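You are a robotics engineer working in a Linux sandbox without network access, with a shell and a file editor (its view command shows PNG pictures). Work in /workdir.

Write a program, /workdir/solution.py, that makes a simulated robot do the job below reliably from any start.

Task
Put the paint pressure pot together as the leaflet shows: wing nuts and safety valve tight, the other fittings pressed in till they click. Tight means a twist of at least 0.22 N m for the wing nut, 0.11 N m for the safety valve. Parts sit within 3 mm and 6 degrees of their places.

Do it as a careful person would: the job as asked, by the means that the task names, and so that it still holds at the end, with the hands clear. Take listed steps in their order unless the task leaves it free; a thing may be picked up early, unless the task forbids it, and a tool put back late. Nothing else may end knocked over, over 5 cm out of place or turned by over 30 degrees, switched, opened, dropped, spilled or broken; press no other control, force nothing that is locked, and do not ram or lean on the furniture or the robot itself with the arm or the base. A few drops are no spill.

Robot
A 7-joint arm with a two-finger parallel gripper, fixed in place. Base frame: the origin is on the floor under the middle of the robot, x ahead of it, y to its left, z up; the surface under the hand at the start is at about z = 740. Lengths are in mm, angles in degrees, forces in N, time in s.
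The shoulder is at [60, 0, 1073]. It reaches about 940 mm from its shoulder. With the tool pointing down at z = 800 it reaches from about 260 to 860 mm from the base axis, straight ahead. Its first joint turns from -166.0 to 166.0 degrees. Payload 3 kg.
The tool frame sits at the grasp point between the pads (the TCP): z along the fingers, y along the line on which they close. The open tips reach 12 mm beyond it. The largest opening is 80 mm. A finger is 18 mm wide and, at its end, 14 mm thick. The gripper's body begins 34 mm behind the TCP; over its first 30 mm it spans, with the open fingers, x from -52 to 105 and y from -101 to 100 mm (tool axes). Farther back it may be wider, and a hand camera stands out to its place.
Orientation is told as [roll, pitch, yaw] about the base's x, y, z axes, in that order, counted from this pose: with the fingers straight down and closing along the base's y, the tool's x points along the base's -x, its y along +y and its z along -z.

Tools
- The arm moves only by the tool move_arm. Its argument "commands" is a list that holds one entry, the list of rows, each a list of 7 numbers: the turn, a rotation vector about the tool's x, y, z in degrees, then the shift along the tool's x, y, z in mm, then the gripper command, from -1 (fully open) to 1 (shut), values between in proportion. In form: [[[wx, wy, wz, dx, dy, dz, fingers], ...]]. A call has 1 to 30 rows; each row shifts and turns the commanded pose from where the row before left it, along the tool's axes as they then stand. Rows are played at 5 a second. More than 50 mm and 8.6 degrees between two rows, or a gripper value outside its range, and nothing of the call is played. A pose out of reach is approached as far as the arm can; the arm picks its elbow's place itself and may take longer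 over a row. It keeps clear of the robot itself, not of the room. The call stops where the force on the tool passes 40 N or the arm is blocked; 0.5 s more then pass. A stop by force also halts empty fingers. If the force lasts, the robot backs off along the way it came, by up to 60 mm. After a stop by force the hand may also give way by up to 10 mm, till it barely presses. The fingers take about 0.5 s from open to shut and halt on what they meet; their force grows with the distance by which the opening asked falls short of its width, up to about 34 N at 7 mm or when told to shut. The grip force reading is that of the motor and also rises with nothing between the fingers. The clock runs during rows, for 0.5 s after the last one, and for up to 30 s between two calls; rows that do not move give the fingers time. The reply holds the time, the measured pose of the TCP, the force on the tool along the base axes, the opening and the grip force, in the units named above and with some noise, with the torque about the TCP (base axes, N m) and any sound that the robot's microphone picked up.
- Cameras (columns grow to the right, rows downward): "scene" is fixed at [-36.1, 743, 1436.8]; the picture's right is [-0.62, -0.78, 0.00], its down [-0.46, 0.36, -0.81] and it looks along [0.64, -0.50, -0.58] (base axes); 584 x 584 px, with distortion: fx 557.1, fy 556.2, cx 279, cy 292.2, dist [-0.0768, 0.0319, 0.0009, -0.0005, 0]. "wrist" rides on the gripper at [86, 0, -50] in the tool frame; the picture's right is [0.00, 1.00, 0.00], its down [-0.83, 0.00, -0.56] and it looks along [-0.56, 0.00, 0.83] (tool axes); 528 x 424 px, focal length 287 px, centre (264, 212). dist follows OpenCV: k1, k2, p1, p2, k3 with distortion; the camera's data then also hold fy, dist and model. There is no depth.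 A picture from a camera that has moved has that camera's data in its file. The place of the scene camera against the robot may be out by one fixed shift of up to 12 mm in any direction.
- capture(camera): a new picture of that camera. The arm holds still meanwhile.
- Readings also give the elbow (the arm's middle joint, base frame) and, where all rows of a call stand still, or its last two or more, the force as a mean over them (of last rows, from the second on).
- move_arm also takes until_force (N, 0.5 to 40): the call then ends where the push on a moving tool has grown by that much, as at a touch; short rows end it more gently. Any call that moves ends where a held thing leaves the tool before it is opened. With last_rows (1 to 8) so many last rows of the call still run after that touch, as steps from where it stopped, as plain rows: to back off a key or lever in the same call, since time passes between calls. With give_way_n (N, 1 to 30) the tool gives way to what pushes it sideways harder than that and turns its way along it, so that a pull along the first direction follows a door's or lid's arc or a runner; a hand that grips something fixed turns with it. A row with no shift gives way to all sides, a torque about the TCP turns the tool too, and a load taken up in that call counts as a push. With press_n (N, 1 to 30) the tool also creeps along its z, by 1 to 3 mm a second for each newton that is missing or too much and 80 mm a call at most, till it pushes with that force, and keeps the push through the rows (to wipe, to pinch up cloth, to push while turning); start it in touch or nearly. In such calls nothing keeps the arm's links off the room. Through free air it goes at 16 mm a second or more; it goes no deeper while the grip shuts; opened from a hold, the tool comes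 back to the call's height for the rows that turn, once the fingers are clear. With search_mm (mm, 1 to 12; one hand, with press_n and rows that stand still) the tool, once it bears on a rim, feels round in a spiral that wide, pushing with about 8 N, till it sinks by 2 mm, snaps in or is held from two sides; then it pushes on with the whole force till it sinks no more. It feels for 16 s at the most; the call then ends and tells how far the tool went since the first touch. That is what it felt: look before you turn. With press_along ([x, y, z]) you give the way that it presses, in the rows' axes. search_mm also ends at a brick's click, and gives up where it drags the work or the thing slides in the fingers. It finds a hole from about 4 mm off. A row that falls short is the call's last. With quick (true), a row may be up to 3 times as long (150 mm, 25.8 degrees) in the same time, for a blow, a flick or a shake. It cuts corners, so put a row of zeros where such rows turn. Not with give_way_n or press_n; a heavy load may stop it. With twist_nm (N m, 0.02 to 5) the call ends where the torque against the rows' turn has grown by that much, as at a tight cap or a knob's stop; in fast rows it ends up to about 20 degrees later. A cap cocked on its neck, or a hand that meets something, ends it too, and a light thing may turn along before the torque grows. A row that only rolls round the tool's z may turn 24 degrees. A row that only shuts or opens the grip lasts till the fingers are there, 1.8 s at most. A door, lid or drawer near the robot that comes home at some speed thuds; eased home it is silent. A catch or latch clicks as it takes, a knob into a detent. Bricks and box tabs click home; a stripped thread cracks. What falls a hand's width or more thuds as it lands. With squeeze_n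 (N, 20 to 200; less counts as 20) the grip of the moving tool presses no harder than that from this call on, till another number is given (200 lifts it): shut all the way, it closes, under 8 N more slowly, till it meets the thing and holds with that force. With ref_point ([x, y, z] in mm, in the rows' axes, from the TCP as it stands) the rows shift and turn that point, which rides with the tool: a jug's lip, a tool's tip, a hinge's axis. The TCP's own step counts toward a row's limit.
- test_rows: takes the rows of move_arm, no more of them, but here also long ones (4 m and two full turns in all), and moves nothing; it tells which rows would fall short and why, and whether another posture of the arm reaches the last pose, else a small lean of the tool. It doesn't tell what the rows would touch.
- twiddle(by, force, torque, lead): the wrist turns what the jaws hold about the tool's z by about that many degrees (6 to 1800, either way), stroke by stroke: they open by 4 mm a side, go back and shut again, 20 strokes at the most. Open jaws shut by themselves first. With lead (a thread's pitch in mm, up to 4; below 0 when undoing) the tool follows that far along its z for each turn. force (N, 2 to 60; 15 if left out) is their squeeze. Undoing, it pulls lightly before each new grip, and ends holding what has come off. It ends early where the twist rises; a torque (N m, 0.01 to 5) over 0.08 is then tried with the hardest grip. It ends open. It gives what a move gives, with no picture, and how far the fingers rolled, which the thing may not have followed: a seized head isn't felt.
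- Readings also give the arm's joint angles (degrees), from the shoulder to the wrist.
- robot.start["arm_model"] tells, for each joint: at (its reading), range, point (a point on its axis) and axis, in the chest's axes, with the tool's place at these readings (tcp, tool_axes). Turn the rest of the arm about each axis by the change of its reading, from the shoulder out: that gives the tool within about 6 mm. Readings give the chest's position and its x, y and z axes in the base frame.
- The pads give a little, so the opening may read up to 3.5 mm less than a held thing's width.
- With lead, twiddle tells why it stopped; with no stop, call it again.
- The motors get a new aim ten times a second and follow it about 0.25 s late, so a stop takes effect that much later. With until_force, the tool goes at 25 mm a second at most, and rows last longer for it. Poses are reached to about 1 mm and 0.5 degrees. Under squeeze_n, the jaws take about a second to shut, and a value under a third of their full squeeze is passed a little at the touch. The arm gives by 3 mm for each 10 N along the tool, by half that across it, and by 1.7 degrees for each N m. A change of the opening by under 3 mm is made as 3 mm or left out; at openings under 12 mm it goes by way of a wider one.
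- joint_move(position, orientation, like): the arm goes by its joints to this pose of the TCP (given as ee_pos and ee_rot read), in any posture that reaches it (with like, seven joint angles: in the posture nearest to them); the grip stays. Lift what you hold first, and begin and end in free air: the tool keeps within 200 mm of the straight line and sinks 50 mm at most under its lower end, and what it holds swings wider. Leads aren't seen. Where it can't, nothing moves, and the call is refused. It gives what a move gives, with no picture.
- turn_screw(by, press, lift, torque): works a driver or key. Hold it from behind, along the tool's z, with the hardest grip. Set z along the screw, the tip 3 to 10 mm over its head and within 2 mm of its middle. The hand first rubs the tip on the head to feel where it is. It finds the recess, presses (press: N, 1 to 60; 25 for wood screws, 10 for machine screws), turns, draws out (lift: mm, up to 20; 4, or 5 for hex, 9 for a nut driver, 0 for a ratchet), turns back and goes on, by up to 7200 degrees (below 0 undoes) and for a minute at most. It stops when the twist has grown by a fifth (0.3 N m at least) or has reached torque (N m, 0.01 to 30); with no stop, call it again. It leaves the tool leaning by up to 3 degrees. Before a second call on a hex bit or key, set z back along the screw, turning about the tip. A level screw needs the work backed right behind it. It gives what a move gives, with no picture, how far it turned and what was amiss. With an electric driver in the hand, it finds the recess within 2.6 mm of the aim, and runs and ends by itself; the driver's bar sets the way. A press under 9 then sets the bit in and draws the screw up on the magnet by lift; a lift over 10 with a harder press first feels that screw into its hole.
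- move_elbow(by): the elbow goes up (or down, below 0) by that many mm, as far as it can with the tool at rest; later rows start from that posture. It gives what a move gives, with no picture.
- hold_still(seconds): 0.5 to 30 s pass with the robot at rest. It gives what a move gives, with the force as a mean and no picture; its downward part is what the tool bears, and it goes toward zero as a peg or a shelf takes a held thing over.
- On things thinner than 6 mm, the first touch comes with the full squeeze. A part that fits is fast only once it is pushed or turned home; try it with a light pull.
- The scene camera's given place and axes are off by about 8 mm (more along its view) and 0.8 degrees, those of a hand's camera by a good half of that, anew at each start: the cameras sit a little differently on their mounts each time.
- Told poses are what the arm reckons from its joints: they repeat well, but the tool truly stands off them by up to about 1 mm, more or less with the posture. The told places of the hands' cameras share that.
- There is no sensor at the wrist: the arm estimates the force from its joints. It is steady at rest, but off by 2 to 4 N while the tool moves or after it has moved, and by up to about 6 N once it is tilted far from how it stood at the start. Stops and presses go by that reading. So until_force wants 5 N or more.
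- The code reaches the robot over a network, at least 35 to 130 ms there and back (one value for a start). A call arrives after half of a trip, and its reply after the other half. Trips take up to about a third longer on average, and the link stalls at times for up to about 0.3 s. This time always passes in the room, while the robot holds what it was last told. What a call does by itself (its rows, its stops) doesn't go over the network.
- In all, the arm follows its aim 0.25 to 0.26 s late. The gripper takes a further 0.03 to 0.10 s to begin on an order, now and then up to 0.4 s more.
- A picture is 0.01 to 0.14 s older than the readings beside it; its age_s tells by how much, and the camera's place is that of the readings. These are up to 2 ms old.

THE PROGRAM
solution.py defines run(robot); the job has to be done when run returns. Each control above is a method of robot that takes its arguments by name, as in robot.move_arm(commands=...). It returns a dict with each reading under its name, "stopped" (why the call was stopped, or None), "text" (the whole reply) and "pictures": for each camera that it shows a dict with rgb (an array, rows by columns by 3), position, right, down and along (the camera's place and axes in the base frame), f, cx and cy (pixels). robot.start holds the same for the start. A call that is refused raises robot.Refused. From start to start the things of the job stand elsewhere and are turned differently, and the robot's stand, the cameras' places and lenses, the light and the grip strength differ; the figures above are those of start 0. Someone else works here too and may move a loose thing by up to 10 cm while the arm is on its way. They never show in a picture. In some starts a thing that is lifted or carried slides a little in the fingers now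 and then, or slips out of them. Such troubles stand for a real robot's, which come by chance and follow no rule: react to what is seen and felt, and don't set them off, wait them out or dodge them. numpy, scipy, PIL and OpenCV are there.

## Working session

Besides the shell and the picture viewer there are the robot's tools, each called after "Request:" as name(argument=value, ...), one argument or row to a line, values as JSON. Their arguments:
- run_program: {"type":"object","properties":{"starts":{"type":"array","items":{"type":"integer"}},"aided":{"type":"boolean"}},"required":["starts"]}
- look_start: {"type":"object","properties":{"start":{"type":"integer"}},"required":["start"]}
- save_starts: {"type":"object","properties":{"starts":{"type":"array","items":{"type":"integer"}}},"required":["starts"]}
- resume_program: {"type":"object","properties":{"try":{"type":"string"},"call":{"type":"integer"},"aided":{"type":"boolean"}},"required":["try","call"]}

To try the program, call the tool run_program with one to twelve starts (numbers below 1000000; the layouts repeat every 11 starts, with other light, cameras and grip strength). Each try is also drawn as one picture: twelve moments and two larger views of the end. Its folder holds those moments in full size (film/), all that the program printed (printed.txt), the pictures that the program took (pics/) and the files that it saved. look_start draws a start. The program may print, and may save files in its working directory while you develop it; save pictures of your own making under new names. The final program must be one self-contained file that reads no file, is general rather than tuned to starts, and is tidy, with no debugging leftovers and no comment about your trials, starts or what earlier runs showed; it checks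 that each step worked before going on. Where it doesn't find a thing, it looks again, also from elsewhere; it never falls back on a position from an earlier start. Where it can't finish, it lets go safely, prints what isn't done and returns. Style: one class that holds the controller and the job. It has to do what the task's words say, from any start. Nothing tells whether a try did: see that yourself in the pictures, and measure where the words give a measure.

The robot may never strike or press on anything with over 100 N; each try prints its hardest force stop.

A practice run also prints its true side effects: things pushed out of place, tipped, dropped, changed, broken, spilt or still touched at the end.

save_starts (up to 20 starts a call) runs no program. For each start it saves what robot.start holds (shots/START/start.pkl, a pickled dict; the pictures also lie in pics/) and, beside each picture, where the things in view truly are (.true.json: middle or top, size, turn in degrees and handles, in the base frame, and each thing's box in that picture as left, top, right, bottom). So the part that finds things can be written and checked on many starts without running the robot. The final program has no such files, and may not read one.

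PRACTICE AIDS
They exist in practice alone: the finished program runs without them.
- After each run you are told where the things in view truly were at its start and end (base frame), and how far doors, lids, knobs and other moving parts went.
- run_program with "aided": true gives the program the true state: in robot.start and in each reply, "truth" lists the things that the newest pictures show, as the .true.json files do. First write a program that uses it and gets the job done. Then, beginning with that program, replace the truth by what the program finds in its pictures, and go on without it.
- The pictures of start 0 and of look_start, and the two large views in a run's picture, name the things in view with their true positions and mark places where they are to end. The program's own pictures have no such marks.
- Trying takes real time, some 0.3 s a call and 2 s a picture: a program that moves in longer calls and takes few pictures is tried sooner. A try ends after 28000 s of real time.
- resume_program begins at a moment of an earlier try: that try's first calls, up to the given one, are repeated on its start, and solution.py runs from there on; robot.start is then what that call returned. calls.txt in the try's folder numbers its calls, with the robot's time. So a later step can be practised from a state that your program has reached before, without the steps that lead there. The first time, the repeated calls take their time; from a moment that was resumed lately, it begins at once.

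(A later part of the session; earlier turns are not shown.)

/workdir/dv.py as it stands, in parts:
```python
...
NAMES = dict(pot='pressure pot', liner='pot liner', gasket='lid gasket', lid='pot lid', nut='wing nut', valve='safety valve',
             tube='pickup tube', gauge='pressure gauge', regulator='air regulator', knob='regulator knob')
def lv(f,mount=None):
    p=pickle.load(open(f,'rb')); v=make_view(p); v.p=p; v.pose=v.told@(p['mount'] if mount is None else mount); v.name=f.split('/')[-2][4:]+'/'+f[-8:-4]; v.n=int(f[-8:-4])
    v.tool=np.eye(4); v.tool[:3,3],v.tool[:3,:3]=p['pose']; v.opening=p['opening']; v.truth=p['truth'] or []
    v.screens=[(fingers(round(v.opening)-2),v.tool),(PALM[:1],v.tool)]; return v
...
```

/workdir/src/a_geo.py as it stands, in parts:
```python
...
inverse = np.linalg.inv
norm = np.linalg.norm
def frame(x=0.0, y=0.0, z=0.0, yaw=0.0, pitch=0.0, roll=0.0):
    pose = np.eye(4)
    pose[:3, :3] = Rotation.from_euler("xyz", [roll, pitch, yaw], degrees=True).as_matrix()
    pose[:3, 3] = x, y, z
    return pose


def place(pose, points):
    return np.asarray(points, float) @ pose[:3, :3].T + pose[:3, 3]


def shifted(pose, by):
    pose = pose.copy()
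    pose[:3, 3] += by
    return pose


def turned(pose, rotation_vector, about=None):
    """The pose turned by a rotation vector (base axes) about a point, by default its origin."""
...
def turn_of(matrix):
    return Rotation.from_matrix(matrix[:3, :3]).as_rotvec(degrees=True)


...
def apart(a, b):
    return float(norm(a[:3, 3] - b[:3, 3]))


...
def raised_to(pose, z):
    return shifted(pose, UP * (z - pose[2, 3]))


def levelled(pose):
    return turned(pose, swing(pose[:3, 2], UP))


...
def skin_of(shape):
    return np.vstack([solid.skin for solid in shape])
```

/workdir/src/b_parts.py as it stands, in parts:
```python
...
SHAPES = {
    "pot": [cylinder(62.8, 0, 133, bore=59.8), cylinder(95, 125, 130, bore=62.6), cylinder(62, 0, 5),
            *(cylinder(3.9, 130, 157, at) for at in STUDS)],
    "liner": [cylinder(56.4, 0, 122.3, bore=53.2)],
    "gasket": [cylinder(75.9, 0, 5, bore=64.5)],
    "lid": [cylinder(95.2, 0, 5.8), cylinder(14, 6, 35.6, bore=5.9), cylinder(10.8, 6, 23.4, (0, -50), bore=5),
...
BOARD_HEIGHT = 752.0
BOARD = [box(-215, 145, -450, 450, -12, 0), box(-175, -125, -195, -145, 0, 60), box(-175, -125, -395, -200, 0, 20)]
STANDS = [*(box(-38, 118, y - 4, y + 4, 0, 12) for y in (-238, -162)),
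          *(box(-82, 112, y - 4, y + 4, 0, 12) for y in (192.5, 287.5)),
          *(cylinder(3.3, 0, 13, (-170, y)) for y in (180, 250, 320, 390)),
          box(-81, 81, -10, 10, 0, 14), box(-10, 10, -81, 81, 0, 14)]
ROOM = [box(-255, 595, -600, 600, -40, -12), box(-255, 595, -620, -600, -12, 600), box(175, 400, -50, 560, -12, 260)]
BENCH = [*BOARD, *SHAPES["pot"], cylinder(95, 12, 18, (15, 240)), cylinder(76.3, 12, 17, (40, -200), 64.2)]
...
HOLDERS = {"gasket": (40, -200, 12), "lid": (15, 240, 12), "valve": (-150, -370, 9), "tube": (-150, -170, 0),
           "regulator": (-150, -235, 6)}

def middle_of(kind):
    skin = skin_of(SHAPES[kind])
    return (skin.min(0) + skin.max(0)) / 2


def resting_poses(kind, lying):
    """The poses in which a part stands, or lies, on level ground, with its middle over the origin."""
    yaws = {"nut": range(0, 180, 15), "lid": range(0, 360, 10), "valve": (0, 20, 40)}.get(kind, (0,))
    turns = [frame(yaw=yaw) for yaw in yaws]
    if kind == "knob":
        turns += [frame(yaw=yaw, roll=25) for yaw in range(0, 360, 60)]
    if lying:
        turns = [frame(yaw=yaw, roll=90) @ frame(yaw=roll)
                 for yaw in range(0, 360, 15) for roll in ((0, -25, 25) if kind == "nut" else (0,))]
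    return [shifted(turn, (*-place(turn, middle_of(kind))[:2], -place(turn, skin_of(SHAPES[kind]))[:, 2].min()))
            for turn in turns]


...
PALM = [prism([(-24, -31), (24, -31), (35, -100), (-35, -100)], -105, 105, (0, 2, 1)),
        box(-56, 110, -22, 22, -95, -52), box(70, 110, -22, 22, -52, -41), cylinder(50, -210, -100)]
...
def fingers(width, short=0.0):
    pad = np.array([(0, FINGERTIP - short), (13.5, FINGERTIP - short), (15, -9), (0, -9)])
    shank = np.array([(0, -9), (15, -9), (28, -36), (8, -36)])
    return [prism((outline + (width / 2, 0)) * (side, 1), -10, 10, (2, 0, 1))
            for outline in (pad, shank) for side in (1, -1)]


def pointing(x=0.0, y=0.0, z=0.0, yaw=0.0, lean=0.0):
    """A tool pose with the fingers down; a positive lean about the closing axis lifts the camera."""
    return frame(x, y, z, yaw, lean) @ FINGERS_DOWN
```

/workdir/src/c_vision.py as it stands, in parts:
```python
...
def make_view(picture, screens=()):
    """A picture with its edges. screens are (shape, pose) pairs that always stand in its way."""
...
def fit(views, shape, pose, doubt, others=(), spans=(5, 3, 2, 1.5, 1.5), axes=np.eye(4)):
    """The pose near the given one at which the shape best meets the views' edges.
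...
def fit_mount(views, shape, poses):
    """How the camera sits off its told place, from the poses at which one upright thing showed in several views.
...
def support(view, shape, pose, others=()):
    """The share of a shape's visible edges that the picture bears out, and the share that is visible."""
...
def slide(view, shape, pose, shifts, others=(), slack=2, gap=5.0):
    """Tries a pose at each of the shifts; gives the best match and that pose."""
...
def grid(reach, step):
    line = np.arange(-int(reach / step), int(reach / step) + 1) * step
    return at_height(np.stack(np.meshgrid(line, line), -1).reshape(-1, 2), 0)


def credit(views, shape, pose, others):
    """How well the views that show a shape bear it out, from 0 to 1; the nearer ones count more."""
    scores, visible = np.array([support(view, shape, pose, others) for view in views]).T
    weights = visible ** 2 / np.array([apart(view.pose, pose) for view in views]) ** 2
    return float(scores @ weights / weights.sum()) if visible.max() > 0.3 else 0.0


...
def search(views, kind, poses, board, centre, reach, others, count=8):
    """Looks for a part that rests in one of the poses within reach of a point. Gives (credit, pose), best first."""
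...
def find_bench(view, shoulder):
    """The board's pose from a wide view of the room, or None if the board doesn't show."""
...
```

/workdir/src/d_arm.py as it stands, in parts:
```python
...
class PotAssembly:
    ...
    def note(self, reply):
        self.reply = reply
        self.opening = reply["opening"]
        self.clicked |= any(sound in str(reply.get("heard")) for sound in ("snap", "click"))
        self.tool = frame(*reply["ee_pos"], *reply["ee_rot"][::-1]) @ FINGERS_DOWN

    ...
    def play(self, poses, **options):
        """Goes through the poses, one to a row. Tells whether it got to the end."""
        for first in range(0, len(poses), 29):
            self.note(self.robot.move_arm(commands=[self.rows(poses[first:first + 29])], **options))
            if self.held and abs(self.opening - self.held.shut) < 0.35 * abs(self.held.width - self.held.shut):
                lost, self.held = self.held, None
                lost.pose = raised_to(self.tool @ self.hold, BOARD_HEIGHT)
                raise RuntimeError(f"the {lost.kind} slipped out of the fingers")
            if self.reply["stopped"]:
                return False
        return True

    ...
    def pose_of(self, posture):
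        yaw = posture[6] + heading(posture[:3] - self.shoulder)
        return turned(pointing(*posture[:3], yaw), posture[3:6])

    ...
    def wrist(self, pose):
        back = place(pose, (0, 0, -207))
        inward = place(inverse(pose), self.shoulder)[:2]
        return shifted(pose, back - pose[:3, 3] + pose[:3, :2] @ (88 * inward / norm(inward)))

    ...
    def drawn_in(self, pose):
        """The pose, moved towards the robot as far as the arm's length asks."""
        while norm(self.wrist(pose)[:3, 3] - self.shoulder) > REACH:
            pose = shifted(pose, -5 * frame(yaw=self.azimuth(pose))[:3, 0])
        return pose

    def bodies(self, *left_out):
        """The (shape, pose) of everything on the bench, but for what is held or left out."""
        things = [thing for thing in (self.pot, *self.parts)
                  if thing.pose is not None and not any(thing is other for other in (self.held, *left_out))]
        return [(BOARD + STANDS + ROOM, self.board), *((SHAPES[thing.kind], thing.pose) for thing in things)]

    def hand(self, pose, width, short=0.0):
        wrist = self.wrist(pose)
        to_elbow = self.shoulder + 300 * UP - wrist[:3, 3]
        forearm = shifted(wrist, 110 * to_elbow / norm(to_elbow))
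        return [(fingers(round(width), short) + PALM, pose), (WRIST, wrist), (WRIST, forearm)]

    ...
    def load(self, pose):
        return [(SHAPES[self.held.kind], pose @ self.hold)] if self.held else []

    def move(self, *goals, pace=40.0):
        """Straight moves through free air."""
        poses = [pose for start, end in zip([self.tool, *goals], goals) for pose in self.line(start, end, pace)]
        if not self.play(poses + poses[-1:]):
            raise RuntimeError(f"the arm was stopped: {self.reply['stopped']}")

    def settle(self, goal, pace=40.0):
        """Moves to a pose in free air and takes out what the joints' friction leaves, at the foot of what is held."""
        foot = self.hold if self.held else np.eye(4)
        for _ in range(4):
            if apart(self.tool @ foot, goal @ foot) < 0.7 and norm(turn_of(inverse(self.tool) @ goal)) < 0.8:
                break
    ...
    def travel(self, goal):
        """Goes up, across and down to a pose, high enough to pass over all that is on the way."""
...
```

View /workdir/pics/l.png

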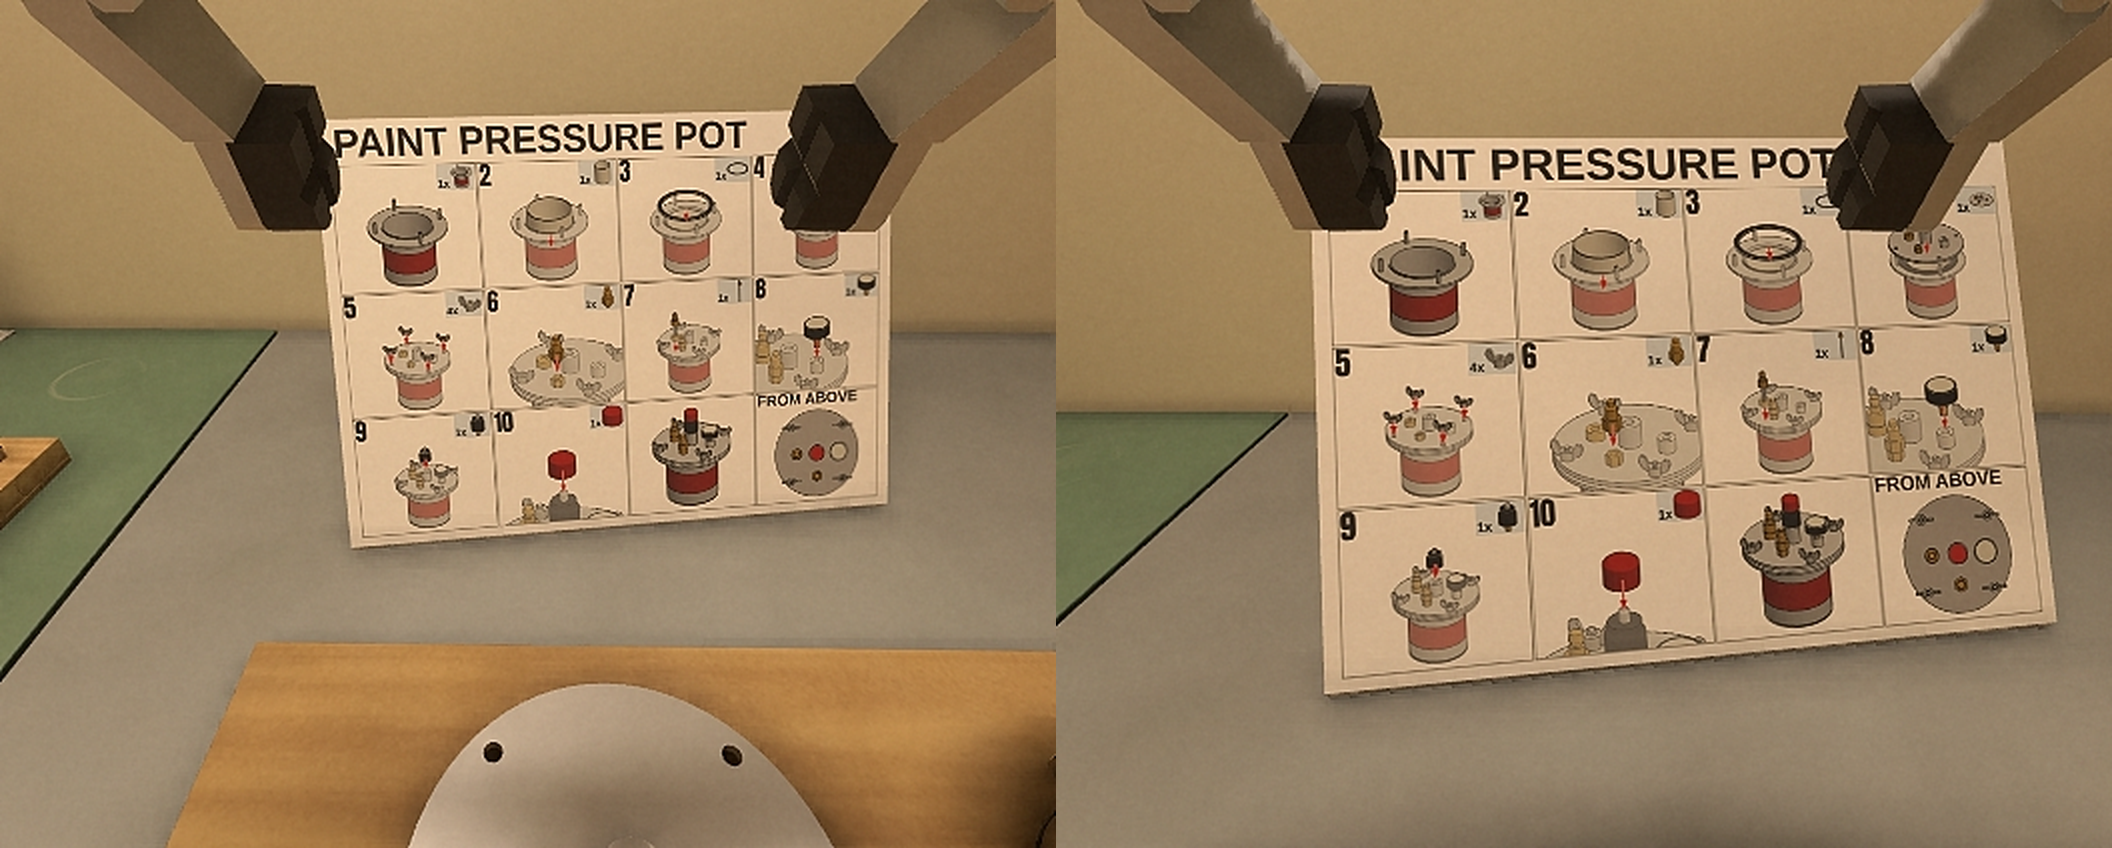

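```bash
cd /workdir; cat > t12.py <<'E'
"""look_at_hold on saved views"""
from dv import *
import re
def hold(v,kind,H,others):
    shape,thought=SHAPES[kind],v.tool@H
    doubt=(2,0.4,1,1,3,1) if kind=='gasket' else (2,0.1,1,0.3,2,1)
    shifts=grid(14,1.5)[:,(0,2,1)]@v.tool[:3,:3].T
    tries=[slide(v,shape,turned(thought,a*v.tool[:3,1],v.tool[:3,3]),shifts,others,gap=3) for a in range(-30,31,5)]
    starts=[thought,*(p for _,p in sorted(tries,key=lambda f:-f[0])[:3])]
    poses=[fit([v],shape,p,doubt,others,axes=v.tool) for p in starts]
    out=[]
    for p in poses:
        s,vis=support(v,shape,p,others); h=inverse(v.tool)@p
        out.append('%.2f/%.2f d%.1f a%.1f'%(s,vis,apart(h,H),norm(turn_of(inverse(h)@H))))
    P=skin_of(shape); c=place(poses[0],(P.min(0)+P.max(0))/2); L=[t for t in v.truth if t['name']==NAMES[kind]]
    e=(c-min(L,key=lambda t:norm(t['centre']-c))['centre']).round(1) if L else ''
    print(v.name,kind,' | '.join(out),e)
for r in sys.argv[1:]:
    for f in sorted(glob.glob(f'runs/{r}/v0*.pkl')):
        p=pickle.load(open(f,'rb'))
        if p['held']:
            v=lv(f); v.screens=[(fingers(round(v.opening)-1),v.tool),(PALM[:1],v.tool)]
            hold(v,p['held'],p['hold'],[(BOARD+STANDS+ROOM,p['board'])]+[(SHAPES[k],T) for k,T in p['things'] if T is not None and k!=p['held']])
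E
python3 t12.py 023_start0 026_start32 026_start41
```

```text
start0/0034 liner 0.74/0.48 d0.5 a0.1 | 0.74/0.48 d0.5 a0.1 | 0.47/0.44 d6.0 a4.4 | 0.50/0.46 d1.1 a4.6 [-1.   0.  -0.2]
start0/0036 liner 0.76/0.48 d0.3 a0.0 | 0.76/0.48 d0.3 a0.0 | 0.53/0.44 d7.5 a4.2 | 0.42/0.61 d11.4 a5.1 [-1.5  0.3  0.1]
start0/0054 gasket 0.72/0.43 d1.0 a0.3 | 0.83/0.42 d1.6 a0.2 | 0.66/0.35 d2.7 a2.5 | 0.33/0.45 d6.2 a3.3 [-1.3  0.8 -0.5]
start0/0056 gasket 0.83/0.41 d1.3 a0.3 | 0.83/0.41 d1.3 a0.3 | 0.64/0.31 d4.7 a3.9 | 0.65/0.31 d4.9 a3.8 [-1.7  0.3 -0.1]
start0/0070 lid 0.63/0.71 d1.0 a0.1 | 0.62/0.71 d1.0 a0.1 | 0.30/0.64 d5.7 a4.9 | 0.26/0.66 d2.1 a3.3 [-1.2  0.9  0.3]
start0/0072 lid 0.60/0.71 d0.1 a0.6 | 0.60/0.71 d0.1 a0.6 | 0.38/0.71 d1.4 a2.1 | 0.39/0.69 d1.2 a1.7 [-1.4  0.2  0.1]
start0/0101 nut 0.62/0.85 d0.8 a0.1 | 0.62/0.85 d0.9 a0.2 | 0.59/0.85 d1.1 a0.3 | 0.47/0.83 d3.2 a7.3 [-1.3 -0.1  0.2]
start0/0103 nut 0.63/0.85 d0.1 a0.2 | 0.63/0.85 d0.1 a0.2 | 0.62/0.84 d1.6 a0.7 | 0.48/0.82 d4.6 a8.2 [-1.7 -0.2 -0.4]
start0/0180 nut 0.58/0.85 d0.7 a1.0 | 0.58/0.85 d1.2 a1.1 | 0.58/0.85 d0.6 a0.9 | 0.42/0.84 d2.7 a10.1 [-2.   0.5 -0. ]
start0/0182 nut 0.61/0.85 d0.2 a1.0 | 0.61/0.85 d0.2 a1.0 | 0.60/0.85 d1.3 a1.0 | 0.43/0.84 d2.2 a11.0 [-1.7 -0.2 -0.3]
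start0/0262 nut 0.60/0.85 d0.5 a0.2 | 0.59/0.85 d0.6 a0.1 | 0.59/0.85 d0.4 a0.3 | 0.43/0.82 d5.0 a9.9 [-1.2  0.6 -0.3]
start0/0264 nut 0.56/0.85 d0.1 a0.2 | 0.56/0.85 d0.1 a0.2 | 0.56/0.85 d0.6 a0.3 | 0.53/0.85 d1.3 a2.1 [-1.2  0.  -0.6]
start0/0331 nut 0.62/0.85 d0.2 a0.4 | 0.62/0.85 d0.2 a0.4 | 0.62/0.85 d0.2 a0.3 | 0.60/0.85 d1.1 a1.0 [-2.2  0.3  0.2]
start0/0333 nut 0.59/0.85 d0.0 a0.1 | 0.59/0.85 d0.0 a0.1 | 0.59/0.85 d0.3 a0.2 | 0.49/0.83 d4.1 a7.4 [-1.2  0.3 -0.4]
start0/0382 valve 0.63/0.70 d0.2 a1.0 | 0.63/0.71 d0.1 a0.9 | 0.62/0.71 d0.1 a0.6 | 0.62/0.70 d0.4 a1.6 [-2.1 -0.3  1.1]
start0/0384 valve 0.67/0.70 d0.1 a0.3 | 0.67/0.70 d0.1 a0.3 | 0.66/0.70 d0.5 a1.2 | 0.66/0.71 d0.3 a0.6 [-1.8 -0.4  1.1]
start0/0448 tube 0.63/0.70 d4.0 a1.7 | 0.63/0.70 d4.0 a1.7 | 0.61/0.71 d9.7 a4.4 | 0.61/0.69 d1.4 a0.4 [-2.3 -0.4 -1.1]
start0/0450 tube 0.76/0.88 d3.0 a1.3 | 0.76/0.88 d3.0 a1.3 | 0.78/0.88 d5.2 a2.4 | 0.69/0.89 d3.3 a1.8 [-1.3  0.1 -0.4]
start0/0467 gauge 0.75/0.90 d1.1 a0.5 | 0.75/0.90 d1.1 a0.5 | 0.75/0.90 d1.2 a0.6 | 0.51/0.90 d2.8 a3.1 [-0.2  0.8  0. ]
start0/0469 gauge 0.76/0.89 d0.0 a0.0 | 0.76/0.89 d0.0 a0.0 | 0.76/0.89 d0.2 a0.1 | 0.35/0.93 d11.0 a17.4 [-0.7  0.6 -0.2]
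start0/0487 regulator 0.50/0.61 d0.6 a0.2 | 0.50/0.61 d0.6 a0.2 | 0.50/0.61 d0.7 a0.2 | 0.25/0.60 d5.4 a10.4 [-0.4  0.6 -0.2]
start0/0489 regulator 0.49/0.61 d0.0 a0.1 | 0.49/0.61 d0.0 a0.1 | 0.49/0.61 d0.1 a0.0 | 0.26/0.60 d4.9 a9.6 [-0.3  0.7 -0.6]
start0/0504 knob 0.71/0.78 d0.2 a2.1 | 0.71/0.78 d0.2 a2.1 | 0.71/0.78 d0.2 a2.4 | 0.64/0.77 d1.3 a1.1 [-1.2  0.5 -1.5]
start0/0506 knob 0.63/0.78 d0.8 a2.5 | 0.63/0.78 d0.8 a2.5 | 0.64/0.78 d0.9 a3.0 | 0.57/0.78 d0.4 a2.0 [-2.   0.2 -1.8]
start32/0032 liner 0.78/0.86 d0.9 a0.4 | 0.78/0.86 d0.9 a0.4 | 0.37/0.82 d2.8 a5.3 | 0.25/0.89 d2.1 a4.5 [-0.4 -1.4  0.2]
start32/0034 liner 0.74/0.85 d0.3 a0.2 | 0.74/0.85 d0.3 a0.2 | 0.35/0.82 d2.2 a5.2 | 0.23/0.89 d2.9 a4.9 [-0.3 -1.4  0.2]
start32/0050 gasket 0.25/0.40 d0.6 a1.3 | 0.72/0.36 d4.3 a1.2 | 0.66/0.29 d6.0 a3.3 | 0.27/0.45 d7.5 a10.3 [-3.7  1.4 -2.2]
start32/0052 gasket 0.76/0.35 d1.1 a0.2 | 0.76/0.35 d1.1 a0.2 | 0.67/0.30 d2.3 a2.6 | 0.44/0.39 d4.0 a3.9 [-0.2 -1.   0.5]
start32/0065 lid 0.47/0.58 d0.8 a0.3 | 0.47/0.58 d1.7 a0.5 | 0.21/0.60 d3.4 a4.9 | 0.15/0.57 d6.2 a4.6 [-1.4 -0.6 -0.3]
start32/0067 lid 0.65/0.57 d0.7 a0.4 | 0.65/0.57 d0.7 a0.4 | 0.24/0.58 d2.9 a4.1 | 0.25/0.59 d2.7 a3.9 [-0.7 -1.6  0.1]
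start32/0101 nut 0.42/0.90 d0.6 a1.2 | 0.27/0.90 d11.8 a15.7 | 0.29/0.83 d6.3 a9.9 | 0.21/0.93 d14.2 a20.6 [-1.8 -0.5  0.2]
start32/0103 nut 0.58/0.90 d0.5 a0.2 | 0.58/0.90 d0.5 a0.2 | 0.55/0.90 d2.6 a1.2 | 0.47/0.89 d2.2 a7.9 [-1.1 -1.8  0.6]
start41/0035 liner 0.77/0.73 d0.4 a0.1 | 0.77/0.73 d0.4 a0.1 | 0.28/0.66 d1.8 a4.7 | 0.13/0.89 d12.8 a4.4 [-1.2 -0.4  0.1]
start41/0038 liner 0.65/0.73 d0.4 a0.2 | 0.65/0.73 d0.4 a0.2 | 0.22/0.73 d7.6 a5.4 | 0.24/0.78 d1.4 a5.6 [-1.8  0.3  0.3]
start41/0054 gasket 0.78/0.29 d1.3 a0.5 | 0.78/0.29 d1.4 a0.5 | 0.65/0.25 d3.3 a2.5 | 0.30/0.29 d13.9 a4.0 [-2.1 -0.1 -0. ]
start41/0056 gasket 0.76/0.29 d0.2 a0.1 | 0.76/0.29 d0.2 a0.1 | 0.30/0.31 d12.7 a3.4 | 0.18/0.26 d12.9 a8.3 [-1.3  0.2 -0.1]
start41/0063 gasket 0.15/0.32 d0.5 a0.5 | 0.27/0.39 d9.5 a24.5 | 0.31/0.39 d11.2 a9.5 | 0.30/0.29 d15.5 a22.5 [-5.3 -7.1 11.9]
start41/0081 gasket 0.44/0.36 d0.9 a0.4 | 0.80/0.36 d5.0 a0.4 | 0.78/0.29 d5.1 a2.4 | 0.44/0.40 d7.4 a3.9 [-5.2  0.5 -0.8]
```

```bash
cd /workdir; cp -r src src_c4; python3 - <<'E'
import re
def sub(f,a,b,n=1):
    s=open(f).read(); assert s.count(a)>=1,(f,a); open(f,'w').write(s.replace(a,b) if n==0 else s.replace(a,b,n))
B='src/b_parts.py'
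sub(B,'''        turns = [frame(yaw=yaw, roll=90) @ frame(yaw=roll)
                 for yaw in range(0, 360, 15) for roll in ((0, -25, 25) if kind == "nut" else (0,))]
''','''        turns = [frame(yaw=yaw, roll=over) @ frame(yaw=roll) for yaw in range(0, 360, 15) for over, roll in LYING[kind]]
''')
sub(B,'''

def middle_of(kind):''','''
# The ways in which a part can lie: how far it is tipped over, and how far rolled about its own axis.
LYING = {"nut": [(90, 0), (90, -25), (90, 25), (124, 0)], "valve": [(94, 0), (94, 30)], "tube": [(88, 0)],
         "gauge": [(90, 0), (58, 0)], "regulator": [(90, 0)], "knob": [(90, 0)], "liner": [(90, 0)]}


def middle_of(kind):''')
D='src/d_arm.py'
sub(D,'''            if self.held and abs(self.opening - self.held.shut) < 0.35 * abs(self.held.width - self.held.shut):
                lost, self.held = self.held, None
                lost.pose = raised_to(self.tool @ self.hold, BOARD_HEIGHT)
''','''            if self.held and abs(self.opening - self.held.shut) < 0.9:
                lost, self.held = self.held, None
                lost.pose = None
''')
sub(D,'''            raise RuntimeError(f"the arm was stopped: {self.reply['stopped']}")
''','''            raise RuntimeError(f"the arm was stopped: {self.reply['stopped']}")
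        short = apart(self.tool, goals[-1]) > 8
        if abs(place(frame(yaw=-self.azimuth(self.wrist(self.tool))), self.reply["elbow"] - self.shoulder)[1]) > 110:
            self.note(self.robot.move_elbow(by=150))
        if short:
            raise RuntimeError("the arm fell short")
''')
sub(D,'"""Straight moves through free air."""','"""Straight moves through free air. An elbow that has sagged to the side is raised again."""')
E
cat > src/e_see.py <<'E'

    # ------------------------------------------------------------ seeing

    def look(self):
        view = make_view(self.robot.capture(camera="wrist")["pictures"]["wrist"])
        view.tool = view.told @ inverse(self.camera)
        view.pose = view.told @ self.mount
        view.screens = [(fingers(round(self.opening) - 1), view.tool), (PALM[:1], view.tool)]
        return view

    def overhead(self, point, height, twist=0.0):
        return self.drawn_in(self.pose_of(np.array([*point[:2], height, 0, 0, 0, twist])))

    def find_board(self):
        """Finds the board in the room, moving the hand aside and looking with its camera too if need be."""
        for azimuth in (0, 60, -30, 30, None):
            for camera in ("scene", "wrist"):
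                board = find_bench(make_view(self.robot.capture(camera=camera)["pictures"][camera]), self.shoulder)
                if board is not None:
                    return board
            if azimuth is not None:
                self.move(self.overhead(place(frame(*self.shoulder, azimuth), (480, 0, 0)), 1180))
        raise RuntimeError("the board doesn't show")

    def calibrate(self):
        """Looks at the pot with the wrist turned all round, which shows how the camera sits on the hand."""
        board = self.find_board()
        self.move(self.overhead(board[:3, 3], self.tool[2, 3]), self.overhead(board[:3, 3], 1090))
        view = self.look()
        board = slide(view, BENCH, board, grid(80, 5), slack=3)[1]
        board = fit([view], BENCH, board, (9, 9, 9, 1, 1, 3), spans=(10, 8, 5, 3, 2))
        board, shape, views, poses = levelled(raised_to(board, BOARD_HEIGHT)), SHAPES["pot"], [], []
        for aside, height, twist in ((0, 1030, -90), (-110, 1010, 0), (110, 1010, 0), (0, 1030, 90), (0, 1030, 180),
                                     (0, 960, 180), (0, 960, 0)):
            self.move(self.overhead(place(board, (0, aside, 0)), height, twist))
            views.append(self.look())
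            pose = slide(views[-1], shape, board, grid(36, 2), slack=3)[1]
            poses.append(fit(views[-1:], shape, pose, (9, 9, 9, 1, 1, 3), spans=(10, 8, 5, 3, 2, 2)))
        mount, pot = fit_mount(views, shape, poses)
        if credit(views, shape, pot, ()) < 0.35:
            raise RuntimeError("the pot doesn't show clearly")
        self.mount, self.board, self.pot.pose = mount, pot, pot

    def loose(self):
        return [part for part in self.parts if not part.placed and part is not self.held]

    def unclaimed(self, part, pose):
        """Whether no other part is known to be where this one seems to be."""
        return all(norm(place(pose, middle_of(part.kind)) - place(other.pose, middle_of(other.kind))) > 15
                   for other in self.parts if other is not part and other.pose is not None)

    def hunt(self, part, views, centre, reach, fallen=False):
        """The likeliest poses of a part in the views, standing or, if it may have fallen, lying."""
        found = []
        for lying in (False, True) if part.kind == "nut" or fallen and part.kind in LYING else (False,):
            found += search(views, part.kind, resting_poses(part.kind, lying), self.board, centre, reach,
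                            self.bodies(part), 4 + int(reach / (30 if lying else 100)))
        return sorted((pair for pair in found if self.unclaimed(part, pair[1])), key=lambda pair: -pair[0])

    def refit(self, part, views, pose, doubt):
        others = self.bodies(part)
        pose = fit(views, SHAPES[part.kind], pose, doubt, others)
        return credit(views, SHAPES[part.kind], pose, others), pose

    def survey(self):
        """Passes along the board, each time in another way, and finds all the loose parts anew."""
        x, yaw, height = ((-170, 0, 1000), (-60, 90, 1030), (-170, 0, 1000), (40, -60, 1030))[self.surveys % 4]
        views, found = [], {}
        for y in (-390, -130, 130, 390):
            self.travel(self.drawn_in(raised_to(self.board @ pointing(x, y, 0, yaw), height)))
            views.append(self.look())
        for part in self.loose():
            part.pose = None
        self.board = fit(views, BOARD, self.board, (2, 2, 0.01, 0.01, 0.01, 1), self.bodies()[1:])
        for part in self.loose():
            if part.kind in HOLDERS:
                score, pose = self.refit(part, views, self.board @ frame(*HOLDERS[part.kind]), (3, 3, 1, 1, 1, 3))
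                part.pose = pose if score > 0.38 else None
        for part in sorted(self.loose(), key=lambda part: part.kind == "nut"):
            if part.pose is None:
                if part.kind not in found:
                    found[part.kind] = self.hunt(part, views, self.board[:3, 3], 600, part.taken or self.surveys > 1)
                part.pose = next((pose for score, pose in found[part.kind]
                                  if score > 0.4 and self.unclaimed(part, pose)), None)
        self.surveys += 1

    def locate(self, part):
        """Looks at a part from where the hand is; if it has gone, looks round for it. Tells whether it was there."""
        views, before = [self.look()], part.pose
        centre = place(before, middle_of(part.kind))
        found = [self.refit(part, views, before, (3, 3, 1, 2, 2, 5))]
        if part.kind not in HOLDERS:
            found += self.hunt(part, views, centre, 20)
        score, part.pose = max(found, key=lambda pair: pair[0])
        if score > 0.42:
            return True
        part.pose = before
        for twist in (0, 120):
            self.travel(self.overhead(centre, 960, twist))
            score, pose = max([(0, before), *self.hunt(part, [self.look()], centre, 170, part.taken)],
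                              key=lambda pair: pair[0])
            if score > 0.48:
                part.pose = pose
                return False
        part.pose = None
        return False

    def look_at_hold(self, view):
        """Measures how the held part sits in the fingers; between the pads it can slide and swivel."""
        shape, others, thought = SHAPES[self.held.kind], self.bodies(), view.tool @ self.hold
        doubt = (3, 0.4, 1, 1, 3, 1) if self.held.wall else (2, 0.1, 1, 0.3, 3, 1)
        shifts = grid(14, 1.5)[:, (0, 2, 1)] @ view.tool[:3, :3].T
        tries = [slide(view, shape, turned(thought, angle * view.tool[:3, 1], view.tool[:3, 3]), shifts, others, gap=3)
                 for angle in range(-30, 31, 5)]
        starts = [thought, *(pose for _, pose in sorted(tries, key=lambda found: -found[0])[:3])]
        poses = [fit([view], shape, pose, doubt, others, axes=view.tool) for pose in starts]
        scores = [support(view, shape, pose, others)[0] - 0.04 * (index > 0) for index, pose in enumerate(poses)]
        if max(scores) < 0.3:
            raise RuntimeError(f"the {self.held.kind} doesn't show in the fingers")
        self.hold = inverse(view.tool) @ fit([view], shape, poses[np.argmax(scores)], doubt, others, (2, 1.5, 1.5),
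                                             view.tool)
        return max(scores)

    def look_at_pot(self, view):
        """Follows the pot, with all that is on it, if it has shifted. The lid has a little play on its studs."""
        lid, fitted = self.part("lid"), [self.pot, *(part for part in self.parts if part.placed)]
        on_studs = [self.pot, *(part for part in fitted if part.kind == "nut")]
        groups = ((lid, fitted, 1), (self.pot, on_studs, 0.4)) if lid.placed else ((self.pot, fitted, 1),)
        for base, riders, doubt in groups:
            others = self.bodies(base) + self.load(view.tool)
            pose = fit([view], SHAPES[base.kind], base.pose, (doubt, doubt, 0.01, 0.01, 0.01, doubt ** 3), others)
            score, visible = support(view, SHAPES[base.kind], pose, others)
            if score > 0.4 and visible > 0.1:
                shift = pose @ inverse(base.pose)
                for thing in riders:
                    thing.pose = shift @ thing.pose

    def part(self, kind):
        return self.pot if kind == "pot" else next(part for part in self.parts if part.kind == kind)
E
grep -n "inspect\|refit" runs/023_start0/log.txt | grep -A0 inspect | cut -c1-120; grep -B3 "inspect" runs/026_start32/log.txt | grep refit | cut -c1-60
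```

```text
31:[44] inspect liner [-2.   1.6 -0.2] t0.0 y49.9 ERR [-1.5 -0.2 -0.1] (true t0 y96.0)
--
45:[62] inspect gasket [-0.   1.7 -0.1] t0.1 y-20.1 ERR [-1.3  0.2  0.4] (true t0 y-109.0)
--
59:[79] inspect lid [-0.1  0.7 -0. ] t0.1 y0.2 ERR [-1.   0.1 -0.2] (true t0 y-90.0)
--
82:[155] inspect nut [-0.1 -1.   0. ] t0.3 y-176.3 ERR [-1.4 -0.2  0.1] (true t0 y3.0)
--
105:[237] inspect nut [ 0.2  0.2 -0.3] t0.2 y10.1 ERR [-1.4  0.4 -0.2] (true t0 y9.0)
--
128:[309] inspect nut [-0.9 -0.5 -0.5] t0.1 y16.5 ERR [-1.6  0.1 -0.4] (true t0 y15.0)
--
151:[374] inspect nut [-0.3  0.3 -0.3] t0.1 y-169.3 ERR [-1.4  0.5 -0.2] (true t0 y9.0)
--
166:[440] inspect valve [0.7 0.3 0.6] t0.5 y148.5 ERR [-1.2  0.4  1.5] (true t0 y-72.0)
--
181:[459] inspect tube [ 0.8  0.4 -0.5] t0.2 y20.0 ERR [-1.1  0.2 -0.5] (true t0 y-72.0)
--
197:[476] inspect gauge [-0.2 -0.2 -1.5] t0.6 y39.5 ERR [-1.2  0.1 -0.4] (true t0 y-138.0)
--
212:[496] inspect regulator [ 0.3  0.6 -1.2] t0.5 y0.0 ERR [-1.3  0.7 -0.5] (true t0 y-92.0)
--
228:[514] inspect knob [-1.3  0.5 -0.7] t0.9 y31.4 ERR [-2.2 -0.6 -1.7] (true t0 y113.0)
[42] refit liner 0.79 [804.5  93.1 756.9] t0.1 y80.1
[57] refit gasket 0.87 [805.2  94.5 882.1] t0.1 y40.1
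[72] refit lid 0.73 [804.5  93.7 887. ] t0.1 y0.0
[143] refit nut 0.54 [746.3 152.2 892.3] t0.1 y19.2
[143] refit nut 0.27 [746.7 151.6 891.5] t0.1 y5.7
[143] refit nut 0.55 [746.5 152.1 892.2] t0.1 y19.4
```

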